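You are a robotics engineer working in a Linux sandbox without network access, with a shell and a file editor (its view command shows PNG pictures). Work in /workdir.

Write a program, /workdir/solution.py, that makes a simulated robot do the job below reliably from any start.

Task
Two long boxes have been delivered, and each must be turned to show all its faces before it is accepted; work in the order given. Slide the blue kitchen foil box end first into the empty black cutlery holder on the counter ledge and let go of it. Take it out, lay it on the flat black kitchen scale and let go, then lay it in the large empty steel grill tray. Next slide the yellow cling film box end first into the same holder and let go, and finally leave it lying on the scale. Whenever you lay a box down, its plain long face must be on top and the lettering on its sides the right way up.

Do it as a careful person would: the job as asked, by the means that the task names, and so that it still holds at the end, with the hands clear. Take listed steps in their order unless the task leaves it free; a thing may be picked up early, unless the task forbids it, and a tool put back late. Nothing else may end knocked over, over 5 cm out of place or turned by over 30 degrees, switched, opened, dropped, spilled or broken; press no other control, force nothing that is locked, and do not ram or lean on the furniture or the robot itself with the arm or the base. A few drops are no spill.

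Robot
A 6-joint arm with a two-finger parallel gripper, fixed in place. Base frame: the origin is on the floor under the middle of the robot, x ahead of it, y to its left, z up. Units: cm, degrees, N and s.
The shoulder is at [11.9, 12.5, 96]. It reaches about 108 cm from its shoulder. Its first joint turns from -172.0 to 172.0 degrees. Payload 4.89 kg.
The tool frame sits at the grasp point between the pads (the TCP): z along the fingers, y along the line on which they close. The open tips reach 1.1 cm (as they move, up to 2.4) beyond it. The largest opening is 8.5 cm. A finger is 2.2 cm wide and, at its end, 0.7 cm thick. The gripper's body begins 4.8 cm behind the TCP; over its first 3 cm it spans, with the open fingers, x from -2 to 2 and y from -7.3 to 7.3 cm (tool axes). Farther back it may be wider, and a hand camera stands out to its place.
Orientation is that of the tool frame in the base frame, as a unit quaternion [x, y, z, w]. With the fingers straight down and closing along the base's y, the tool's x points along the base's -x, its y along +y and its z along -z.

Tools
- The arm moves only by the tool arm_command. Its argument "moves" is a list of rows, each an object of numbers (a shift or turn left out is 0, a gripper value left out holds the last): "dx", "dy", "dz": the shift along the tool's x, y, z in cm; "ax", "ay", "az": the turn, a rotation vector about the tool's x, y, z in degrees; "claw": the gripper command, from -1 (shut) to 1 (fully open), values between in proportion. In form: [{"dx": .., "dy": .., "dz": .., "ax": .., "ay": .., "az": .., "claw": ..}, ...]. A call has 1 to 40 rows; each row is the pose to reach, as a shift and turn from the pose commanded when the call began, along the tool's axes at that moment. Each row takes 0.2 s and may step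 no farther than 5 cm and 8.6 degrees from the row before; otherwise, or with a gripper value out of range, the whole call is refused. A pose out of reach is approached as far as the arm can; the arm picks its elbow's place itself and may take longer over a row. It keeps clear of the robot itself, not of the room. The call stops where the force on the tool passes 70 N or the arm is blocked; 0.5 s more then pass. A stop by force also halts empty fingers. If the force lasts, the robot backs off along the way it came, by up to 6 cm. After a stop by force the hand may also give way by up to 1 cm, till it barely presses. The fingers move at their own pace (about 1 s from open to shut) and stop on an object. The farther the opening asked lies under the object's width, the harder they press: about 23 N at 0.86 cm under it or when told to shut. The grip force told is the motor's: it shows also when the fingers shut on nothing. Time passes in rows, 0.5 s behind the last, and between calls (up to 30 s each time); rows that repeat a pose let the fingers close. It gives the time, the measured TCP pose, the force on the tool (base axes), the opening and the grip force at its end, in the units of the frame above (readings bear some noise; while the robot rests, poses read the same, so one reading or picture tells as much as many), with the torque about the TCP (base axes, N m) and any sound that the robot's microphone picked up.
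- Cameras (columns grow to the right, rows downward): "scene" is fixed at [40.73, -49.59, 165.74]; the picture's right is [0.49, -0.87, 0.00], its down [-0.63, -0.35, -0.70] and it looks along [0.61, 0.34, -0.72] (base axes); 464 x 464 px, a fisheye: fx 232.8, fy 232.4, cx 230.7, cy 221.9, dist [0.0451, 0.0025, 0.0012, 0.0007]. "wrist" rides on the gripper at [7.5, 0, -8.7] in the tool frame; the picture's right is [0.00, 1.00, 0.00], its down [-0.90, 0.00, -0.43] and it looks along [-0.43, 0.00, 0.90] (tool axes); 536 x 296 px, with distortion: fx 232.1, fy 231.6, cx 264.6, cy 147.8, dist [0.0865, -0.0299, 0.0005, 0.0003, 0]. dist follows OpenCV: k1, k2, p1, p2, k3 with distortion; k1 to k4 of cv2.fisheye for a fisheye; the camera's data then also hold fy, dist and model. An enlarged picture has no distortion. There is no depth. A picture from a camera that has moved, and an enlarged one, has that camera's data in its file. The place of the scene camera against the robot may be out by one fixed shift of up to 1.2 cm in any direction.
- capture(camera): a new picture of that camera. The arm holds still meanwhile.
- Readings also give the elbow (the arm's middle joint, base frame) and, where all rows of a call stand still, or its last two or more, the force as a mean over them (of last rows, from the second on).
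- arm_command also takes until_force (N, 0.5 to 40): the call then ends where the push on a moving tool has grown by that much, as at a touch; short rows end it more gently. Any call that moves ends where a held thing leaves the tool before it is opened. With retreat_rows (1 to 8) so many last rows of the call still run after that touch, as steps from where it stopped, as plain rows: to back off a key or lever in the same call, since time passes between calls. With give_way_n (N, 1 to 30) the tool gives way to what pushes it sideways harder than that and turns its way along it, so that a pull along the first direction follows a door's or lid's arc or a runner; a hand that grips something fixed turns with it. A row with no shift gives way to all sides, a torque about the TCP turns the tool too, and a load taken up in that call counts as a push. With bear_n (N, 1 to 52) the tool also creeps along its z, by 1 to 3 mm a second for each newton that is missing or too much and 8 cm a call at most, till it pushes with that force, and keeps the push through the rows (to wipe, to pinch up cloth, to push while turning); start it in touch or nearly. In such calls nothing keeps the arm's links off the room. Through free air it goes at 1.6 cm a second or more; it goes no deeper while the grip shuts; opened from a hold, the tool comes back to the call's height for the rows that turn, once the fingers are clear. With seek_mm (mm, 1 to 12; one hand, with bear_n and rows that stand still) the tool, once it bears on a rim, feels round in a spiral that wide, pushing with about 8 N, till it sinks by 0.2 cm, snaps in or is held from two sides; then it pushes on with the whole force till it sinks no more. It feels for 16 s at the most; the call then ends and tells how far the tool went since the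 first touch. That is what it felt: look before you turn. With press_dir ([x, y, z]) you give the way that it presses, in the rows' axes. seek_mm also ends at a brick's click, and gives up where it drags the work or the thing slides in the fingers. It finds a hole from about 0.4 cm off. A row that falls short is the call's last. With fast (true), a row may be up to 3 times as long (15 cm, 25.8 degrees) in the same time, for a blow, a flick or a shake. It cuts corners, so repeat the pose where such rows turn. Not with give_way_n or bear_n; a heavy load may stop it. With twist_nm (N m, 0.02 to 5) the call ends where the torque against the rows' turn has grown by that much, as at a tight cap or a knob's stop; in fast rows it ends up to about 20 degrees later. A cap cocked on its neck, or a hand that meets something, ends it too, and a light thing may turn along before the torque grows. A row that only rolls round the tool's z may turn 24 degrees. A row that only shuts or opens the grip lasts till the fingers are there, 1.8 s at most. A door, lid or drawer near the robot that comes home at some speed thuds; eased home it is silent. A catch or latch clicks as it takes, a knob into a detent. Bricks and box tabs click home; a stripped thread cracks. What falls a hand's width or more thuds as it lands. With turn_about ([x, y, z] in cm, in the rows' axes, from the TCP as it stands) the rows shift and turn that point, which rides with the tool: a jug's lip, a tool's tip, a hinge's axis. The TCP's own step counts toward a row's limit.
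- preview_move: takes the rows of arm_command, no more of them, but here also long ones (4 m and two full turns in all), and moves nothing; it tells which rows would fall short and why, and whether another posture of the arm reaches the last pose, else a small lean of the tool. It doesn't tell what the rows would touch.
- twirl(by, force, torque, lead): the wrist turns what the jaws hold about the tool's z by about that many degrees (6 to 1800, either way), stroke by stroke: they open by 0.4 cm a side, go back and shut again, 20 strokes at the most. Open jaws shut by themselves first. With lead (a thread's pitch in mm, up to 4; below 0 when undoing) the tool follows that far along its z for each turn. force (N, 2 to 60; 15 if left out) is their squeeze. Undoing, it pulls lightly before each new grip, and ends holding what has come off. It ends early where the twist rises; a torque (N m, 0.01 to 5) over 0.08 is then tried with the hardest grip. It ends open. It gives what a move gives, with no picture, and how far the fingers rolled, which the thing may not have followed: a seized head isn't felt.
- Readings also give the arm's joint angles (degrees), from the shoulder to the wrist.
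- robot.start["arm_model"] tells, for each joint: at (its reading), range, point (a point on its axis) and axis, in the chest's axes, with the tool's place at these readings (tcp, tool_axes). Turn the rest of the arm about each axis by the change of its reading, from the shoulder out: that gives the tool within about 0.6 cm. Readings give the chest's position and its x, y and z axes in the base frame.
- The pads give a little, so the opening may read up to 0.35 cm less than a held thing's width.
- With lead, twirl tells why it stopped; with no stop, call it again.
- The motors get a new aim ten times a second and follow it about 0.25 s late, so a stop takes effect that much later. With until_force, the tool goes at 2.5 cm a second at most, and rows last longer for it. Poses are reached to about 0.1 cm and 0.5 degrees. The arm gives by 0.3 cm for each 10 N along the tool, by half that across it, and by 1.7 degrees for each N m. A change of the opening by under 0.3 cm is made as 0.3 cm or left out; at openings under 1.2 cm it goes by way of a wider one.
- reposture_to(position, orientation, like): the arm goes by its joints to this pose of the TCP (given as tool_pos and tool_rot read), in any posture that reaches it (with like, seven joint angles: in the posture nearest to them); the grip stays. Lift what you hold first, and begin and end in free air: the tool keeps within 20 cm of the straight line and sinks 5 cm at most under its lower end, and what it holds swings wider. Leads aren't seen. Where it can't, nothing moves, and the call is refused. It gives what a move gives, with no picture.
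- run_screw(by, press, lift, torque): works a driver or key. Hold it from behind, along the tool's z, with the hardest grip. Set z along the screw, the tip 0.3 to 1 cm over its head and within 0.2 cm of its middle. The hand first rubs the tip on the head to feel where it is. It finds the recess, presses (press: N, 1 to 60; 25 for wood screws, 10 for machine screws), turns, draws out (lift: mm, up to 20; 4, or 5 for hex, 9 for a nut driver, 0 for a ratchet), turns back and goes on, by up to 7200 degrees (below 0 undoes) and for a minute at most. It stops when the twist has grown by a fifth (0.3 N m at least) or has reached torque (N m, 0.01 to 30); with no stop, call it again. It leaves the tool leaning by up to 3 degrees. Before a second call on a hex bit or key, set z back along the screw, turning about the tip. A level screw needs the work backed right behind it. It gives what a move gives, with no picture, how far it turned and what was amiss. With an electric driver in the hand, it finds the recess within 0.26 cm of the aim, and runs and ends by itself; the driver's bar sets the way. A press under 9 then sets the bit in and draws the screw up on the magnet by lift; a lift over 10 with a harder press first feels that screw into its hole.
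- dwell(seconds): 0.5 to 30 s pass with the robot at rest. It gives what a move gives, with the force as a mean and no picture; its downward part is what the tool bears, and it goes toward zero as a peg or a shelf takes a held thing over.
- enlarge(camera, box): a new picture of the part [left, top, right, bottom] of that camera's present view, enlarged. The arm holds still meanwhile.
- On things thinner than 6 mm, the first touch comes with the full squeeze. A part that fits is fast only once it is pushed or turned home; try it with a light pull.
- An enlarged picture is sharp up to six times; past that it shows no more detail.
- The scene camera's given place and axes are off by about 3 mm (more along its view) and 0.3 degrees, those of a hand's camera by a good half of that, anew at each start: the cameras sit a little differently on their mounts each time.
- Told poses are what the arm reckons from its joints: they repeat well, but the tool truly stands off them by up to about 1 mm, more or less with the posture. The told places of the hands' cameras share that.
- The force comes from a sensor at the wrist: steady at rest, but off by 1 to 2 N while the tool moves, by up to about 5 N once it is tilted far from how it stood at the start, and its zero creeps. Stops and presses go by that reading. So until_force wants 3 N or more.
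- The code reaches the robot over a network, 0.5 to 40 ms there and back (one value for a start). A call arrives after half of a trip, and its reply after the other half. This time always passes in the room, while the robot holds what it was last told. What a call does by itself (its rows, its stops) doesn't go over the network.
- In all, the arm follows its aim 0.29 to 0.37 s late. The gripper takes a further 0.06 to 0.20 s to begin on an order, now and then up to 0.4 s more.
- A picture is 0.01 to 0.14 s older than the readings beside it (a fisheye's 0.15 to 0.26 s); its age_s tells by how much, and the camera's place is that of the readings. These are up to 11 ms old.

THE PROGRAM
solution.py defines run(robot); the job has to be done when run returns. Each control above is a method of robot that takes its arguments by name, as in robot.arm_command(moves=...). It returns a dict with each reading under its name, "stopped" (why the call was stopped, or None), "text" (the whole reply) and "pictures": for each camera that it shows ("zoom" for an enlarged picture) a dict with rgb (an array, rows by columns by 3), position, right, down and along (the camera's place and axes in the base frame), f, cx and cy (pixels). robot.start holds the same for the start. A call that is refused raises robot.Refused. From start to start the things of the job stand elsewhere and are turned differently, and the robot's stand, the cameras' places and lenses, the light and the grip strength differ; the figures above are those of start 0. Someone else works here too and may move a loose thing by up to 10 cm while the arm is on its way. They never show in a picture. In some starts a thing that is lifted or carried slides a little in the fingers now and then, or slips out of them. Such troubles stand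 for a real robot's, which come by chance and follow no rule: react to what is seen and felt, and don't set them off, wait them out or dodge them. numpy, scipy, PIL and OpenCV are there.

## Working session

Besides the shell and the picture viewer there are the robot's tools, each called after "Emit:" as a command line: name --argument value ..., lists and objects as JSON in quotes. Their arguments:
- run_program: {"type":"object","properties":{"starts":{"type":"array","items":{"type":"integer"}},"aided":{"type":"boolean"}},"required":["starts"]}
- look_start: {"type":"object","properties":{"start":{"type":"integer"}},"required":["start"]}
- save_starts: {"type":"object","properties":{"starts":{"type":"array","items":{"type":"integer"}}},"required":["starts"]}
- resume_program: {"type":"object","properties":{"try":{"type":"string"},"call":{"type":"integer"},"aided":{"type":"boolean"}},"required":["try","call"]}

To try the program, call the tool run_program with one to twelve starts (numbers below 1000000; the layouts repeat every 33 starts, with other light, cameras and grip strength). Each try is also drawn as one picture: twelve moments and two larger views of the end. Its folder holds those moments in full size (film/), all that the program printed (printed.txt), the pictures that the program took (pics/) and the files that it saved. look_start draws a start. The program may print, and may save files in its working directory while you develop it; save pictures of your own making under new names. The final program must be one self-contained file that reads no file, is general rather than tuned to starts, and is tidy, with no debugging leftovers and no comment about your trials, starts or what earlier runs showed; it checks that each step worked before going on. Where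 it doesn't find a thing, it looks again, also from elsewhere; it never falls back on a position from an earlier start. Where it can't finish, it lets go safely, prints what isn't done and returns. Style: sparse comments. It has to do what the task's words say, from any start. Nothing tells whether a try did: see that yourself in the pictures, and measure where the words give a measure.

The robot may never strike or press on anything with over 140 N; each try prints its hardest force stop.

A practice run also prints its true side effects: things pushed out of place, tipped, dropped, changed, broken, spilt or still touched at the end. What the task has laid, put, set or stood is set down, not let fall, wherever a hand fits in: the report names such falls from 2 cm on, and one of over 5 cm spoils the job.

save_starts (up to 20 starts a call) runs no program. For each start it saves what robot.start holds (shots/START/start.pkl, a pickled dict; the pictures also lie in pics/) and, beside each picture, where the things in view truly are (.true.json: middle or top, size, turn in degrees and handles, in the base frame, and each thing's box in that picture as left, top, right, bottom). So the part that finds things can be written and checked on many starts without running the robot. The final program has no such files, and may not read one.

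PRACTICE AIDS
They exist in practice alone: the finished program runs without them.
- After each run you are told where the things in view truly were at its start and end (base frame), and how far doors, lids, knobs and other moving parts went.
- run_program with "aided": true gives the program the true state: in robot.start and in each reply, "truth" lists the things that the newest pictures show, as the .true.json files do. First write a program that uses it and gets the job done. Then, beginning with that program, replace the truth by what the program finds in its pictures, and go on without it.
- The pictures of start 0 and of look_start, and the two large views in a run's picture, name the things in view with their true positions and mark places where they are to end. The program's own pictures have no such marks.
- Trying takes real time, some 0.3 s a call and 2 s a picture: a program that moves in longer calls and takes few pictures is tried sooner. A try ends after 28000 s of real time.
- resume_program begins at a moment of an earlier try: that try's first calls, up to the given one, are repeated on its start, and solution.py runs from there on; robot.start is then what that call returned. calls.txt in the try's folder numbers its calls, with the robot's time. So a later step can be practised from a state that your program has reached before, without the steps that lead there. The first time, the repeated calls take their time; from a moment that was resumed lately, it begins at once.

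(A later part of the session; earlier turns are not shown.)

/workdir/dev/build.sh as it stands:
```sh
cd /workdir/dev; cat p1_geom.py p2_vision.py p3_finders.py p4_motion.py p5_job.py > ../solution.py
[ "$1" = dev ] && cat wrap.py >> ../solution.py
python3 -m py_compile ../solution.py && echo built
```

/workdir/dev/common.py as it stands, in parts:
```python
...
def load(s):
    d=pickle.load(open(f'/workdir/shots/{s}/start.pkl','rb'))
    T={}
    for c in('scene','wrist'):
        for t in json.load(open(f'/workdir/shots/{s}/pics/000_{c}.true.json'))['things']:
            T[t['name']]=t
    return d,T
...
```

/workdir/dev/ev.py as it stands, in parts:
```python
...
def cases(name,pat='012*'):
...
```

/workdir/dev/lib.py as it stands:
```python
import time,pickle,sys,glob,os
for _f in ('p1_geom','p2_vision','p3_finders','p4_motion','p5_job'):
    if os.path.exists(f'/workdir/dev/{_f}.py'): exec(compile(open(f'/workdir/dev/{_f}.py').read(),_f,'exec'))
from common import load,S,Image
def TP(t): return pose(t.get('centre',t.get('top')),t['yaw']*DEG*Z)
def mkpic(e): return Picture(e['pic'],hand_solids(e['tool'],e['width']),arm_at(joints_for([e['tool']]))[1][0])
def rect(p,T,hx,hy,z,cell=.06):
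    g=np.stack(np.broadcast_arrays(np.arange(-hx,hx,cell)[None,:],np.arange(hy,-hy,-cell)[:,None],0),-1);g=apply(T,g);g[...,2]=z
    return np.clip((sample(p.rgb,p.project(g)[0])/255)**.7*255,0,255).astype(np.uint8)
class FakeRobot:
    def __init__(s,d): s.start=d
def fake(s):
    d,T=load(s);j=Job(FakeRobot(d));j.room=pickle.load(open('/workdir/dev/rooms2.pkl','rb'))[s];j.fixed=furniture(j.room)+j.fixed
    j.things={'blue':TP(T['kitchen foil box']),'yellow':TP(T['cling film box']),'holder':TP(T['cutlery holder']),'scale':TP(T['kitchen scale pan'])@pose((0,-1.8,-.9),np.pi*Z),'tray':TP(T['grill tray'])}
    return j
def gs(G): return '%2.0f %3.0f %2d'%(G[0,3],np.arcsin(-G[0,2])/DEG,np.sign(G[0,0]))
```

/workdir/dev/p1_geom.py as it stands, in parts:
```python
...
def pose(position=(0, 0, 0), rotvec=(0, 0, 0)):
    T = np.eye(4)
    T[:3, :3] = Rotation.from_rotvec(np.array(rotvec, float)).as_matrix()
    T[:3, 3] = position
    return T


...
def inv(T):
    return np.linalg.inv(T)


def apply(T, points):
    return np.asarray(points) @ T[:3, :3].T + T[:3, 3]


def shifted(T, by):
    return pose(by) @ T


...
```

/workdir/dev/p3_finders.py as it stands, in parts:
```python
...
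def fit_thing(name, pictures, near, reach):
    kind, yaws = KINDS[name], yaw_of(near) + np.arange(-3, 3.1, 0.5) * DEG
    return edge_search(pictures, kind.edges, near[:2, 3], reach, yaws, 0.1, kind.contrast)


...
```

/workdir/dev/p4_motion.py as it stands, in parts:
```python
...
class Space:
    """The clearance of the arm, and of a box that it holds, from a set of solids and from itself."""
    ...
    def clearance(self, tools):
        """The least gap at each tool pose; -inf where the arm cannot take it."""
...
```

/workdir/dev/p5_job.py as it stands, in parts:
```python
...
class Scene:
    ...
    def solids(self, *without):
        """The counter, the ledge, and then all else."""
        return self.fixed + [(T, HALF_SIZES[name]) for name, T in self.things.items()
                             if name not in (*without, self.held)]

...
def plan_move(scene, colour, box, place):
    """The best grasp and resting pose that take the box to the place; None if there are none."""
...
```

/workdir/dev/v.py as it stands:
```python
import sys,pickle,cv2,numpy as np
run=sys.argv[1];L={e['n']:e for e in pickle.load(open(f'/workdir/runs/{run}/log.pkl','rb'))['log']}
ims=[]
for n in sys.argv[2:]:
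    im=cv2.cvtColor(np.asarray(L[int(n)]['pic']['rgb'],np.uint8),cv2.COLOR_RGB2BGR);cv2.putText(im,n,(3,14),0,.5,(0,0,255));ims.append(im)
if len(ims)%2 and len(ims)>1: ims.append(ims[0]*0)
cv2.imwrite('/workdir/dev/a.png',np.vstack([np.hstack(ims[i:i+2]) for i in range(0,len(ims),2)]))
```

```bash
cd /workdir; python3 dev/v.py 013_start28 121 123 129 137; cp dev/a.png dev/b.png; python3 dev/v.py 013_start62 79 81; awk '/DONE blue tray/,/DONE yellow holder/' runs/013_start10/trace.txt | cut -c1-130 | grep -v "in hand" | head -24; echo; awk '/DONE blue tray/,/DONE yellow holder/' runs/013_start49/trace.txt | cut -c1-150 | grep -v "find" | head -50; grep -h lifted runs/013*/trace.txt | sed 's/.*com err//' | tr '\n' ' '
```

```text
DONE blue tray [103]
   find yellow [105] s0.63 v0.82 err -0.96 -0.02 0.00 yaw 0.5 tilt 0/0.0
   find yellow [105, 107] s0.65 v1.66 err -0.68 -0.01 0.00 yaw 0.2 tilt 0/0.0
  faces [0. 0. 0. 0.] up 1.0
  located yellow err -0.68 -0.01 0.00 yaw 0.2 tilt 0/0.0
   find yellow [109] s0.72 v0.47 err -8.15 -0.07 0.00 yaw 0.4 tilt 0/0.0
  recheck err -0.68 -0.06 0.00 yaw 0.4 tilt 0/0.0
   find yellow [111] s0.71 v0.31 err 6.56 -0.22 0.00 yaw -0.6 tilt 0/0.0
  !! recheck the yellow box has moved
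  !! pick the yellow box has moved
   find yellow [116] s0.66 v0.62 err -6.57 -0.09 0.00 yaw -1.8 tilt 0/0.0
   find yellow [116, 118] s0.64 v1.36 err -0.23 0.02 0.00 yaw -1.0 tilt 0/0.0
   find yellow [118, 120] s0.57 v1.43 err -3.12 -0.05 0.00 yaw -0.5 tilt 0/0.0
   find yellow [120, 122] s0.63 v1.87 err -0.16 -0.18 0.00 yaw -0.0 tilt 0/0.0
   find yellow [122, 124] s0.60 v1.89 err -0.24 -0.16 0.00 yaw -0.9 tilt 0/0.0
  faces [ 1. -1. -1. -1.] up 1.0
  located yellow err -0.24 -0.16 0.00 yaw -0.9 tilt 0/0.0
 plan_slide (array([0. , 0. , 1.2]), array([ 0.42,  0.  , -0.91]), array([-8.7, -9.7,  0. ]), True)
   find yellow [126] s0.68 v0.65 err -2.59 0.13 0.00 yaw -0.4 tilt 0/0.0
  !! recheck the yellow box has moved
  !! slide the yellow box has moved
   find yellow [130] s0.59 v0.76 err -3.10 -0.08 0.00 yaw -0.2 tilt 0/0.0
   find yellow [130, 132] s0.59 v1.58 err -2.76 -0.01 0.00 yaw -0.3 tilt 0/0.0
  faces [0. 0. 0. 0.] up 1.0

DONE blue tray [135]
  faces [ 1. -1. -1. -1.] up 1.0
  located yellow err -0.01 0.07 0.00 yaw -0.6 tilt 0/0.0
 plan_slide (array([0., 0., 1.]), array([ 0.34,  0.  , -0.94]), array([-10.2,  -8.1,   0. ]), True)
  recheck err -0.01 0.02 0.00 yaw -0.2 tilt 0/0.0
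  recheck err -0.01 0.09 0.00 yaw 0.2 tilt 0/0.0
  grip 5.00 5.87 21.0
 slid yellow
  faces [0. 0. 0. 0.] up 1.0
  located yellow err 0.15 0.14 0.00 yaw 0.3 tilt 0/0.0
  recheck err 0.15 -0.07 0.00 yaw 0.2 tilt 0/0.0
  recheck err 0.15 0.00 0.00 yaw -0.2 tilt 0/0.0
  grip 5.00 5.9 21.2
     [163] [54.49, 2.45, 100.72] [0.3, 0.4, -0.2] 5.04 0.2 stopped in row 9: the held thing left the tool; the commanded pose is  []
  !! lift the box could not be lifted
  !! pick the box could not be lifted
  faces [ 1. -1. -1. -1.] up 1.0
  located yellow err 0.16 0.11 0.00 yaw -0.3 tilt 0/0.0
  recheck err 0.16 -0.09 0.00 yaw -0.3 tilt 0/0.0
  recheck err 0.16 -0.01 0.00 yaw 0.4 tilt 0/0.0
  grip 5.00 5.87 20.9
  lifted [ 0.   -0.2  -5.3   0.06 -0.02 -0.01] com err [-0.  -0.6  0. ]
  in hand [183] off 1.0 depth 2.24 pitch 5.0 side -1 err 0.18 -0.09 -0.00 yaw 0.4 tilt 0/0.1
 picked yellow off 1.0 depth 2.30 pitch 5.0 side -1 t=1190
  in hand [185] off 1.0 depth 2.24 pitch 5.0 side -1 err 0.16 -0.04 0.00 yaw 0.3 tilt 40/34.9
  located holder err 0.25 0.03 0.00 yaw 3.8 tilt 0/0.0
  in hand [187] off 1.0 depth 2.24 pitch 5.0 side -1 err 0.16 -0.12 0.03 yaw -43.9 tilt 90/89.7
     [191] [84.46, 14.47, 133.62] [-3.6, -1.4, -2.5] 5.87 21.5 stopped in row 16: the force on the tool changed by as much as was ask []
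  lower True 0.22
 put holder yaw 90
  faces [0. 0. 0. 0.] up 0.0
  located yellow err 0.00 0.01 0.06 yaw 45.0 tilt 90/90.0
  located holder err 0.25 0.03 0.00 yaw 3.8 tilt 0/0.0
DONE yellow holder [200]
DONE blue tray [232]
 [-0.9 -0.6  0. ]  [ 0.  -0.1 -0.6]  [-0.9  0.4  0. ]  [-0.6 -1.6  0. ]  [ 0.  -0.2 -0.5]  [0.6 0.7 0. ]  [1.3 0.  0. ]  [ 0.  -0.5  0.5]  [-0.1  0.9  0. ]  [ 1.5 -2.8  0. ]  [ 0.  -0.   0.9]  [1.6 0.5 0. ]  [0.  0.4 0.8]  [-0.4  0.9  0. ]  [-1.  -1.5  0. ]  [ 0.  -0.2 -1.5]  [ 1.4 -2.3  0. ]  [ 0.  -0.1 -0.4]  [ 0.9 -0.8  0. ]  [0.2 1.9 0. ]  [0.7 0.2 0. ]  [0.  0.3 2.4]  [1.9 0.6 0. ]  [ 0.  -0.   2.3]  [0.1 0.3 0. ]  [0.5 0.5 0. ]  [ 0.  -0.5 -0.7]  [1.2 0.8 0. ]  [ 0.  -0.1  0.1]  [1.5 1.2 0. ]  [-0.3 -1.5  0. ]  [0.  0.2 0.7]  [0.7 0.1 0. ]  [ 0.  -1.4  0. ]  [ 0.  -0.1 -0.7]  [-0.2  0.2  0. ]  [ 0.6 -1.3  0. ]  [ 0.  -0.4 -0.1]  [ 1.9 -0.8  0. ]  [ 0.  -0.1  1.1]  [2. 1. 0.]  [-0.2 -1.3  0. ]   !! lift the box could not be lifted   !! pick the box could not be lifted  [-0.  -0.6  0. ]  [ 0.   0.3 -0.4]  [ 8. -0.  0.]  [ 0.  -0.2  0.7]  [-2.   1.3  0. ]  [ 0.8 -0.   0. ]  [ 0.   1.  -0.4]  [ 0.5 -1.   0. ]  [ 0.  -0.   0.9]  [-1.1 -0.4  0. ]  [ 0.  -0.9  0. ]  [ 0.  -0.3  1.1]  [ 0.  -1.2  0. ]  [0.  0.1 1.8]  [-0.8  0.3  0. ]  [ 0.  -0.2  1.2]  [1.1 0.  0. ]  [ 0.5 -0.1  0. ]  [ 0.  -0.2  0.7] 
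```

View /workdir/dev/b.png

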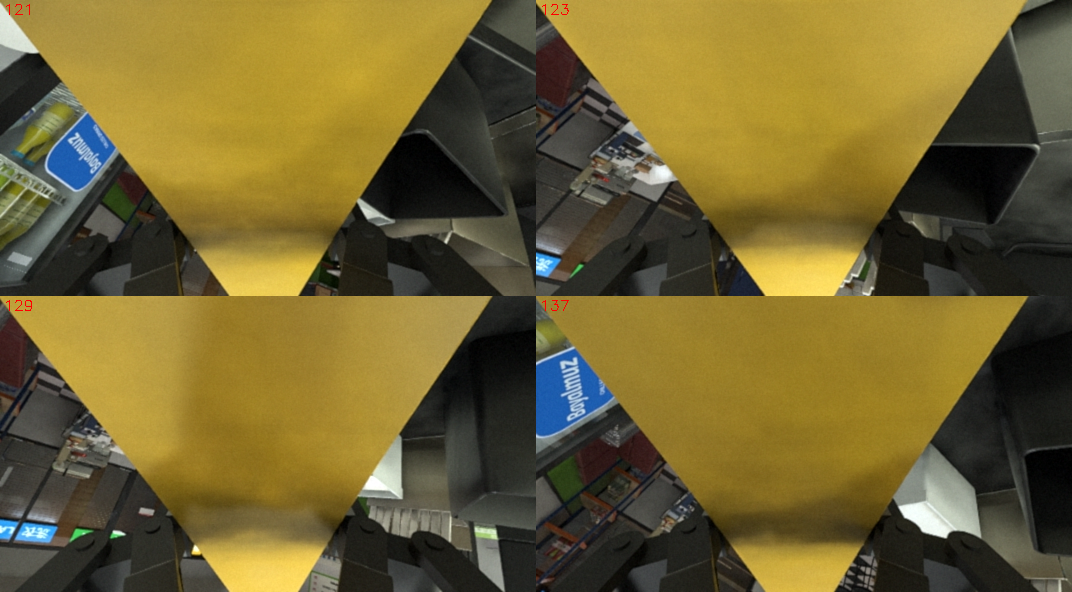

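View /workdir/dev/a.png

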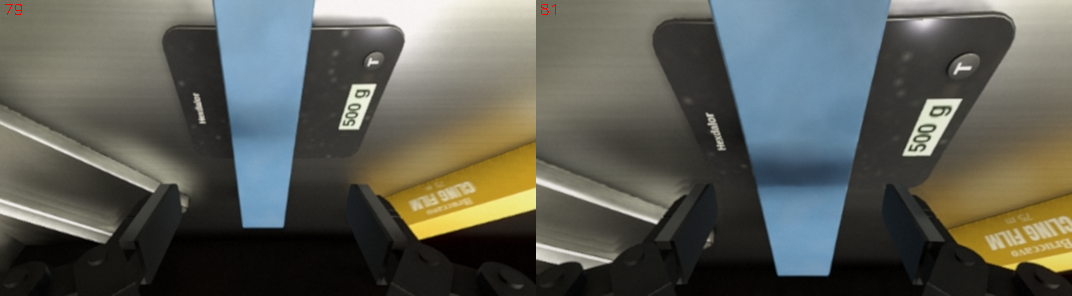

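```bash
cd /workdir; grep -l "com err \[ 8" runs/013*/trace.txt; grep -h -B12 -A22 "com err \[ 8" runs/013*/trace.txt | cut -c1-140; echo; awk '/DONE blue scale/{exit} {print}' runs/013_start49/trace.txt | cut -c1-140 | grep -v "find [bsy]" | sed -n '8,44p'
```

```text
runs/013_start50/trace.txt
   find holder [8] s0.70 v0.82 err 0.38 0.66 0.00 yaw -1.5 tilt 0/0.0
   find holder [8, 10] s0.79 v1.00 err -0.31 0.52 0.00 yaw -0.2 tilt 0/0.0
  located holder err -0.31 0.52 0.00 yaw -0.2 tilt 0/0.0
   find blue [12] s0.75 v0.96 err 0.01 0.28 0.00 yaw 0.2 tilt 0/0.0
   find blue [12, 14] s0.82 v1.97 err 0.04 0.32 0.00 yaw 0.3 tilt 0/0.0
  faces [ 1. -1. -1. -1.] up 1.0
  located blue err 0.04 0.32 0.00 yaw 0.3 tilt 0/0.0
   find blue [16] s0.70 v0.69 err 0.25 -0.14 0.00 yaw 0.1 tilt 0/0.0
  recheck err 0.04 -0.12 0.00 yaw 0.3 tilt 0/0.0
   find blue [18] s0.68 v0.41 err -4.78 -0.19 0.00 yaw 0.0 tilt 0/0.0
  recheck err -6.67 -0.13 0.00 yaw 0.2 tilt 0/0.0
  grip 5.28 5.84 18.2
  lifted [ 0.    1.   -5.1  -0.46  0.01 -0.04] com err [ 8. -0.  0.]
  in hand [32] off -1.1 depth 2.09 pitch -18.0 side 1 err -6.74 -0.01 0.22 yaw 0.9 tilt 6/-3.3
 picked blue off -1.0 depth 2.18 pitch -15.0 side 1 t=203
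  in hand [34] off -1.2 depth 2.13 pitch -23.3 side 1 err -6.71 -0.08 0.12 yaw 0.2 tilt 58/-52.2
   find holder [34] s0.74 v0.93 err 0.09 0.92 0.00 yaw -0.7 tilt 0/0.0
  located holder err -0.31 0.52 0.00 yaw -0.2 tilt 0/0.0
  in hand [36] off -1.1 depth 1.79 pitch -20.7 side 1 err -6.70 -0.06 0.12 yaw -16.0 tilt 90/-87.1
     [39] [81.8, 9.88, 140.34] [1.3, 4.8, -5.4] 5.84 18.2 stopped in row 13: the force on the tool changed by as much as was ask []
     [40] [81.79, 9.87, 140.34] [0.9, 4.4, -4.6] 5.84 18.2 stopped in row 3: the force on the tool changed by as much as was aske []
  lower True 6.81
 put holder yaw -90
   find blue [45] s0.81 v0.58 err 0.00 0.00 0.31 yaw 1.0 tilt 90/-90.0
   find blue [45, 47] s0.72 v1.18 err 0.00 0.03 0.26 yaw 1.0 tilt 90/-90.0
  faces [0. 0. 0. 0.] up 0.0
  located blue err 0.00 0.03 0.26 yaw 1.0 tilt 90/-90.0
   find holder [49] s0.73 v0.79 err -0.01 0.42 0.00 yaw -0.2 tilt 0/0.0
  located holder err -0.31 0.52 0.00 yaw -0.2 tilt 0/0.0
DONE blue holder [49]
   find scale [51] s0.59 v0.93 err -0.24 0.28 0.00 yaw 0.5 tilt None/0.0
   find scale [51, 53] s0.46 v1.00 err -0.24 0.18 0.00 yaw 0.5 tilt None/0.0
  located scale err -0.24 0.18 0.00 yaw 0.5 tilt None/0.0
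   find blue [55] s0.73 v0.54 err 0.00 -0.05 -0.42 yaw 1.0 tilt 90/-90.0
  recheck err 0.00 0.03 0.26 yaw 1.0 tilt 90/-90.0

  recheck err 0.10 -0.02 0.00 yaw -0.3 tilt 0/0.0
  recheck err 0.10 -0.02 0.00 yaw -0.5 tilt 0/0.0
  grip 5.00 5.87 24.8
  lifted [ 0.2   0.5  -5.3  -0.05  0.04  0.  ] com err [ 1.9 -0.8  0. ]
  in hand [26] off 1.0 depth 2.23 pitch 5.1 side -1 err 0.06 -0.00 0.02 yaw -0.5 tilt 0/0.1
 picked blue off 1.0 depth 2.30 pitch 5.0 side -1 t=167
  in hand [28] off 1.1 depth 1.31 pitch 8.2 side -1 err 0.33 -0.06 0.19 yaw 0.8 tilt 42/38.2
   find holder [28] s0.75 v0.76 err -0.05 0.07 0.00 yaw -0.2 tilt 0/0.0
  located holder err -0.15 0.07 0.00 yaw -0.2 tilt 0/0.0
  in hand [30] off 1.1 depth 1.31 pitch 8.2 side -1 err 0.42 -0.09 0.20 yaw -64.0 tilt 89/89.8
     [34] [83.66, 14.29, 133.88] [-4.1, -2.1, -1.1] 5.87 25.0 stopped in row 15: the force on the tool changed by as much as was ask []
  lower True 0.39
 put holder yaw 90
  faces [0. 0. 0. 0.] up 0.0
  located blue err 0.00 -0.06 0.24 yaw -7.0 tilt 90/90.0
   find holder [43] s0.71 v0.79 err 0.23 0.48 0.00 yaw -2.2 tilt 0/0.0
  located holder err -0.15 0.07 0.00 yaw -0.2 tilt 0/0.0
DONE blue holder [43]
  located scale err -0.24 -0.09 0.00 yaw -0.5 tilt None/0.0
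  recheck err 0.00 -0.06 0.24 yaw -7.0 tilt 90/90.0
  recheck err 0.00 -0.06 0.24 yaw -7.0 tilt 90/90.0
  grip 5.00 5.87 21.6
  lifted [ 0.3   0.   -5.3   0.01 -0.02 -0.01] com err [ 0.  -0.1  1.1]
  in hand [56] off 1.0 depth 1.83 pitch 4.5 side -1 err 6.60 -0.01 0.03 yaw 48.0 tilt 90/89.7
 picked blue off 1.0 depth 2.30 pitch 5.0 side -1 t=397
  in hand [58] off 1.6 depth 1.93 pitch 27.8 side -1 err 6.78 0.04 0.33 yaw -1.1 tilt 37/20.2
  located scale err -0.24 -0.09 0.00 yaw -0.5 tilt None/0.0
  in hand [61] off 1.8 depth 1.54 pitch 36.5 side -1 err 7.20 0.06 0.47 yaw 0.2 tilt 11/9.0
     [64] [53.14, -26.75, 96.73] [-2.3, -0.6, -3.3] 5.87 21.1 stopped in row 15: the force on the tool changed by as much as was ask []
     [65] [53.12, -26.73, 96.72] [-2.0, -0.8, -4.1] 5.87 20.9 stopped in row 4: the force on the tool changed by as much as was aske []
  lower True 0.46
  in hand [66] off 1.8 depth 1.54 pitch 36.5 side -1 err 7.18 0.01 0.58 yaw -0.5 tilt 1/-0.8
 put scale yaw 0
  faces [0. 0. 0. 0.] up 1.0
  located blue err -0.41 -0.12 0.00 yaw -0.1 tilt 0/0.0
  located scale err -0.24 -0.09 0.00 yaw -0.5 tilt None/0.0
  recheck err -0.41 0.04 0.00 yaw -0.7 tilt 0/0.0
```

```bash
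cd /workdir; for d in runs/013*; do echo -n "${d#runs/013_}: "; grep "in hand" $d/trace.txt | awk '{printf "%s/%s ",$13,$7}' | sed 's/\.\([0-9]\)[0-9]/.\1/g' | cut -c1-260; echo; done; sed -n '24,34p' runs/013_start21/calls.txt; cat > solution.py <<'E'
import numpy as np
def run(robot):
    print(robot.start['ft_force'],robot.start['wrist_torque'])
    for s in (.5,2):
        W=[]
        for i in range(8):
            r=robot.dwell(seconds=s);W.append(r['ft_force']+r['wrist_torque'])
        print(s,np.mean(W,0).round(3),np.std(W,0).round(3))
    print(r['text'])
E
```

```text
start10: 0.0/2.2 -0.0/2.2 0.4/2.1 0.0/2.2 0.2/2.2 0.1/2.2 0.1/2.2 -0.1/2.2 -0.1/1.8 -0.1/1.8 -0.1/1.8 -0.4/2.2 -0.3/2.2 -0.4/2.2 3.5/1.6 3.6/1.6 3.7/1.6 3.7/1.6 -0.1/2.2 -0.0/2.2 0.0/2.2 0.0/2.2 

start21: -0.0/2.3 -0.0/2.3 0.0/2.3 0.0/2.2 0.0/2.2 -0.0/2.2 -0.0/2.2 -0.0/2.2 -0.0/2.2 -0.1/2.2 -0.0/2.2 -0.0/2.2 0.0/2.2 0.1/1.4 0.0/1.6 -0.0/1.6 -0.0/1.6 0.0/1.6 

start22: 0.0/2.2 0.0/2.2 0.1/2.2 -0.0/1.6 -0.0/1.6 -0.0/1.6 -0.0/1.6 -0.0/2.2 0.0/2.2 0.0/2.2 0.0/2.2 -0.0/2.2 0.1/1.8 0.8/1.4 0.0/1.5 0.1/1.5 0.0/1.5 0.1/1.5 

start28: -0.0/2.1 -0.0/2.1 -0.0/2.1 -0.0/2.2 -0.0/2.2 -0.0/2.2 -0.0/2.2 -0.0/1.6 -0.0/1.6 0.0/1.6 -0.0/1.6 -0.6/1.7 -0.7/1.7 -0.6/1.7 -0.7/1.7 -0.6/1.7 -0.6/1.7 -0.7/1.7 -0.7/1.7 -0.7/1.7 -0.6/1.7 -0.6/1.7 -0.7/1.7 -0.7/1.7 -0.6/1.7 -0.6/1.7 -0.7/1.7 -0.7/1.7 -0.7/1.7 

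start3: -0.1/2.2 -0.0/2.2 -0.0/2.2 0.9/2.2 0.9/2.2 1.0/2.2 0.9/2.2 -0.0/2.1 -0.0/2.1 -0.0/2.1 -0.0/2.1 0.1/1.2 0.1/1.2 0.1/0.8 0.0/2.1 -0.0/2.3 -0.0/2.2 -0.0/2.2 

start42: 0.0/2.2 0.1/2.2 0.2/2.2 0.1/2.2 -0.0/1.7 -0.0/1.0 -0.0/0.4 -0.0/0.4 0.0/2.2 -0.3/1.5 -0.3/1.5 -0.2/1.5 -0.2/2.3 -0.6/1.8 -0.6/1.8 -3.8/1.4 -3.8/1.6 -3.8/1.6 -3.8/1.6 0.1/2.2 0.1/2.2 0.0/2.2 0.0/2.2 

start47: -0.0/2.0 0.0/2.0 -0.0/2.0 0.0/1.8 -0.0/1.8 0.0/1.8 0.0/1.8 0.0/2.2 0.1/2.2 -0.0/2.2 0.0/2.2 0.0/2.1 0.0/2.1 0.0/2.1 -0.0/2.1 -0.0/2.1 0.0/2.1 0.0/2.1 

start49: 0.0/2.2 0.3/1.3 0.4/1.3 6.6/1.8 6.7/1.9 7.2/1.5 7.1/1.5 -0.3/2.3 -0.3/2.3 -0.3/1.8 -0.3/1.8 0.0/1.8 0.0/1.8 -0.0/1.4 -0.0/1.4 0.0/1.4 0.1/2.2 0.1/2.2 0.1/2.2 0.0/1.8 0.0/1.8 -0.0/1.8 -0.0/1.8 

start50: -6.7/2.0 -6.7/2.1 -6.7/1.7 -0.0/2.2 -0.0/2.2 -0.0/2.2 -0.0/1.8 0.0/2.2 0.0/2.2 0.0/2.2 0.0/2.2 -0.0/1.8 -0.0/2.1 0.0/2.1 0.0/2.2 -0.0/2.4 0.0/2.4 0.0/2.4 

start58: -0.1/2.3 -0.1/2.3 -0.2/2.3 -0.0/1.6 0.0/1.7 0.0/1.7 0.0/1.7 0.0/2.2 0.0/2.2 0.0/2.2 0.0/2.2 -0.1/2.2 -0.2/2.2 -0.2/2.2 -0.0/1.9 0.0/2.2 0.0/2.2 0.0/2.2 

start62: -0.2/2.2 -0.1/2.2 -0.0/2.2 -0.0/2.2 -0.1/2.2 -0.0/2.2 -0.0/2.2 

start64: 0.2/2.2 0.2/2.2 0.2/2.2 0.5/1.9 0.6/1.9 0.6/1.9 0.6/1.9 -0.0/1.9 0.0/1.3 0.2/1.3 0.1/1.3 0.0/1.7 0.0/1.7 0.1/1.7 -0.0/1.9 0.8/1.4 0.7/1.4 0.8/1.4 

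24 47.2 s capture
25 54.1 s arm_command
26 54.1 s capture
27 58.6 s arm_command
28 58.7 s capture
29 60.2 s arm_command
30 65.5 s arm_command
31 70.5 s arm_command
32 74.5 s arm_command
33 76.4 s arm_command
34 77.2 s arm_command
```

Emit:
resume_program --try "013_start21" --call 25

```text
start 21: the program ran to its end; ended at 82 s after 16 calls; force stops 0; side effects: foil box is still touched; foil box doesn't lie flat; picture: runs/014_start21/film.png
truly, at the start (base frame, cm): kitchen foil box middle [40.3, 8.0, 93.0], turned 91.0 degrees; cutlery holder middle [77.9, 4.9, 122.5], turned 70.0 degrees; kitchen scale pan top [45.3, -30.8, 91.8], turned 174.0 degrees; grill tray middle [38.4, -64.6, 91.2], turned -77.0 degrees; cling film box middle [64.7, -0.4, 93.0], turned -80.0 degrees
truly, at the end (base frame, cm): kitchen foil box middle [66.6, -7.0, 145.8], turned 13.0 degrees; cutlery holder middle [77.9, 4.9, 122.5], turned 70.0 degrees; kitchen scale pan top [45.3, -30.8, 91.8], turned 174.0 degrees; grill tray middle [38.4, -64.6, 91.2], turned -77.0 degrees; cling film box middle [64.7, -0.4, 93.0], turned -80.0 degrees; dinner plate middle [82.9, -22.2, 120.4], turned 123.0 degrees; dinner plate middle [82.9, -22.2, 119.5], turned -112.0 degrees; dinner plate middle [82.9, -22.2, 118.6], turned -143.0 degrees; dinner plate middle [82.9, -22.2, 117.7], turned -144.0 degrees; dinner plate middle [83.0, -22.1, 116.7], turned 78.0 degrees; dinner plate middle [83.0, -22.2, 115.8], turned -59.0 degrees; small paper napkin middle [93.5, 12.2, 125.4], its own corners [[96.3, 6.5, 125.4], [97.4, 17.2, 125.4], [90.6, 17.9, 125.4], [89.5, 7.2, 125.4]], 100% lying open; wrapped straw middle [85.3, 23.1, 126.3], turned 84.0 degrees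; wrapped straw middle [86.6, 22.7, 126.7], turned 84.0 degrees; wrapped straw middle [87.8, 22.3, 127.1], turned 84.0 degrees; napkin dispenser middle [93.5, 12.2, 120.7], turned 84.0 degrees
truly, parts that move: kitchen scale tare button slides from 0 (shut) to 2 (open) mm: -0 at the start, -0 to -0 on the way, -0 at the end; top wrapping bench drawer slides from 0 (shut) to 352 (open) mm: 0 at the start, 0 to 0 on the way, 0 at the end; right pizza warmer door slides from 0 (shut) to 350 (open) mm: 0 at the start, 0 to 0 on the way, 0 at the end
[-1.8, 1.6, -4.7] [-0.11, -0.22, -0.03]
0.5 [-1.838  1.725 -4.675 -0.128 -0.227 -0.038] [0.122 0.109 0.139 0.016 0.02  0.007]
2 [-1.825  1.775 -4.575 -0.129 -0.216 -0.038] [0.139 0.244 0.233 0.031 0.021 0.016]
clock: 82.2
tool_pos: [67.14, -6.6, 146.77]
tool_rot: [-0.06, 0.965, -0.182, 0.181]
ft_force: [-2.0, 1.9, -4.2]
mean force: [-1.91, 1.76, -4.58]
wrist_torque: [-0.13, -0.22, -0.04]
gripper_width: 5.84
grip_force: 20.8
joint angles: [-13.3, 17.5, 0.0, 29.5, 73.8, 103.7, -23.7]
elbow: [18.6, -2.3, 136.5]
chest position: [0.02, 0.01, 95.99]
chest axes: [[1.0, 0.0, -0.0001], [0.0, 1.0, 0.0], [0.0001, 0.0, 1.0]]
```

```bash
cd /workdir/dev; bash build.sh dev; cat > t20.py <<'E'
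from lib import *
for s in S:
    j=fake(s);d,T=load(s)
    r=plan_move(j,'blue',j.things['blue'],'holder')
    if r is None: continue
    j.things['blue']=b=r[1];out=[]
    for G in (r[0],plan_move(j,'blue',b,'scale')[0]):
        ls=np.arange(18,40,1.);ok=Space(j.solids('blue')).clearance([shifted(b@G,l*Z) for l in ls])>1
        out.append(gs(G)+' max %2.0f'%(ls[np.argmin(np.r_[ok,False])-1]-14.6))
    p=d['pictures']['scene'];A=np.array([p['right'],p['down'],p['along']]);v=A@(b[:3,3]*(1,1,0)+138*Z-p['position'])
    uv=cv2.fisheye.projectPoints(v.reshape(1,1,3),np.zeros(3),np.zeros(3),np.array([[p['f'],0,p['cx']],[0,p['f'],p['cy']],[0,0,1]]),np.array(p.get('dist',[0]*4),float)[:4])[0].ravel()
    print('%2d'%s,' | '.join(out),'cam',apply(inv(j.room),p['position']).round(),uv.round(),p.get('model'))
E
python3 t20.py
```

```text
built
 0  1  10 -1 max 16 |  1  10 -1 max 16 cam [-39. -94. 166.] [-10. 161.] fisheye
 1  1  10 -1 max 18 |  1  10 -1 max 18 cam [-31. -93. 150.] [  7. 103.] fisheye
 2  3   5 -1 max 16 |  1   5 -1 max 18 cam [ 16. -76. 166.] [364. 280.] fisheye
 3  1   5 -1 max 19 |  1   5 -1 max 19 cam [  1.  16. 150.] [205. 150.] fisheye
 5  3  25 -1 max 12 |  1  10 -1 max 20 cam [-28. -83. 150.] [ 26. 192.] fisheye
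 6  1  10 -1 max 13 |  1  15 -1 max 11 cam [  1. -64. 166.] [417. 101.] fisheye
 7 -1  -5  1 max 15 | -1  -5  1 max 15 cam [ -5.  15. 150.] [ 17. 175.] fisheye
 8  1   5 -1 max 19 |  1   5 -1 max 19 cam [-10.  13. 166.] [ 96. 158.] fisheye
 9  1   5 -1 max 18 |  1   5 -1 max 18 cam [ -10. -100.  166.] [236. 151.] fisheye
10  1   5 -1 max 18 |  1   5 -1 max 18 cam [-26. -92. 166.] [ 87. 181.] fisheye
11  1   5 -1 max 24 |  1   5 -1 max 24 cam [-28. -98. 166.] [324. 151.] fisheye
12 -1  -5  1 max 24 | -1  -5  1 max 24 cam [  0.  14. 150.] [237.  47.] fisheye
13  1  15 -1 max  8 |  1  15 -1 max  8 cam [-22. -79. 150.] [47. 84.] fisheye
14 -1 -15  1 max 11 | -1 -15 -1 max 11 cam [  5. -80. 166.] [119. 115.] fisheye
15 -1  -5  1 max 19 | -1  -5  1 max 19 cam [-16.  16. 166.] [106. 171.] fisheye
16  1   5 -1 max 16 |  1   5 -1 max 16 cam [  3. -79. 150.] [-55. 126.] fisheye
17 -1 -10  1 max 16 | -1  -5  1 max 18 cam [ -7.  17. 150.] [226. 198.] fisheye
18  1  10  1 max 23 |  1  10  1 max 23 cam [ -3.  16. 166.] [280.  90.] fisheye
19  1   5 -1 max 15 |  1   5 -1 max 15 cam [-74.  17. 150.] [366. 170.] fisheye
20  1  15 -1 max 11 |  1  15 -1 max 11 cam [  1. -84. 150.] [330.  80.] fisheye
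21  1   5 -1 max 21 |  1   5 -1 max 21 cam [-20. -92. 166.] [114.  95.] fisheye
22 -1  -5  1 max 21 | -1  -5  1 max 21 cam [-24. -83. 166.] [323. 135.] fisheye
23 -1 -10  1 max 14 | -1 -20 -1 max 11 cam [  8.   5. 166.] [219. 178.] fisheye
25 -1  -5  1 max 20 | -1  -0  1 max 21 cam [-15. -95. 166.] [-17. 177.] fisheye
26  1  15 -1 max 15 |  1  15  1 max 15 cam [-17. -92. 166.] [ -9. 209.] fisheye
27 -1  -5  1 max 16 | -1  -5  1 max 16 cam [-32. -94. 150.] [84. 71.] fisheye
28  1  15 -1 max 19 |  1  20 -1 max 17 cam [ -4. -83. 150.] [220. 147.] fisheye
29  1   5 -1 max 19 |  1   5 -1 max 19 cam [  13. -105.  166.] [419. 193.] fisheye
30  2  10 -1 max 22 |  1  10 -1 max 23 cam [-21. -97. 150.] [ 88. 132.] fisheye
31 -1  -5  1 max 19 | -1 -15  1 max 15 cam [-17. -81. 150.] [304. 127.] fisheye
32  1   5 -1 max 20 |  1   5 -1 max 20 cam [ 12. -88. 150.] [99. 58.] fisheye
```

```bash
cd /workdir/dev; cat > t18.py <<'E'
from ev import *
rng=np.random.default_rng(0)
name=sys.argv[1];R=[]
for s,es,ps,j,t in list(cases(name,'013*'))+list(cases(name,'012*')):
    g=es[-1]['things'].get(name)
    if g is None or (t.get('tilt') or 0)>3: continue
    T=TP(t)@pose((0,-1.8,-.9)) if name=='scale' else TP(t)
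    T=T@pose((*rng.normal(size=2)*.2,0));ps=ps[-1:]
    n=fit_thing(name,ps,T,.6);row=[int(s),es[-1]['n'],n.score,n.seen]
    for k in range(3):
        a=rng.uniform(0,7);D=shifted(T,rng.uniform(3,9)*np.array([np.cos(a),np.sin(a),0]));m=fit_thing(name,ps,D,.6);row+=[m.score,m.seen]
    R.append(row)
R=np.array(R);M=R[:,4:].reshape(-1,2)
print(name,len(R))
for lo,hi in ((0,.3),(.3,.45),(.45,.6),(.6,.75),(.75,.9),(.9,1.1)):
    a=R[(R[:,3]>=lo)&(R[:,3]<hi),2];b=M[(M[:,1]>=lo)&(M[:,1]<hi),0]
    print(lo,len(a),np.percentile(a,[0,10,50]).round(2) if len(a) else '',len(b),np.percentile(b,[50,90,97,100]).round(2) if len(b) else '')
if name=='holder': print(R[(R[:,0]==28)&(R[:,1]>120)&(R[:,1]<126),:4].round(2))
E
(python3 t18.py tray; python3 t18.py scale) > /tmp/a & python3 t18.py holder; wait; cat /tmp/a
```

```text
holder 131
0 19 [0.2 0.2 0.2] 93 [0.24 0.31 0.36 0.37]
0.3 7 [0.44 0.44 0.51] 44 [0.31 0.37 0.43 0.45]
0.45 3 [0.39 0.43 0.58] 51 [0.35 0.41 0.45 0.46]
0.6 40 [0.37 0.59 0.65] 55 [0.32 0.41 0.47 0.5 ]
0.75 27 [0.47 0.64 0.69] 55 [0.38 0.49 0.52 0.54]
0.9 35 [0.62 0.68 0.77] 95 [0.36 0.45 0.52 0.62]
[[ 28.   121.     0.48   0.42]
 [ 28.   123.     0.51   0.38]
 [ 28.   125.     0.2    0.  ]]
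tray 112
0 12 [0.31 0.32 0.4 ] 34 [0.26 0.29 0.35 0.37]
0.3 6 [0.38 0.41 0.45] 41 [0.28 0.32 0.36 0.41]
0.45 9 [0.44 0.47 0.51] 31 [0.26 0.34 0.39 0.39]
0.6 27 [0.44 0.5  0.51] 75 [0.29 0.37 0.41 0.47]
0.75 21 [0.52 0.53 0.64] 73 [0.29 0.4  0.42 0.47]
0.9 37 [0.48 0.52 0.59] 82 [0.29 0.38 0.41 0.43]
scale 121
0 0  5 [0.16 0.2  0.21 0.21]
0.3 3 [0.31 0.34 0.44] 57 [0.18 0.28 0.32 0.33]
0.45 23 [0.32 0.4  0.48] 108 [0.17 0.27 0.33 0.38]
0.6 50 [0.33 0.4  0.54] 64 [0.17 0.28 0.32 0.36]
0.75 4 [0.38 0.39 0.49] 67 [0.13 0.24 0.27 0.37]
0.9 41 [0.32 0.36 0.57] 62 [0.13 0.26 0.3  0.4 ]
```

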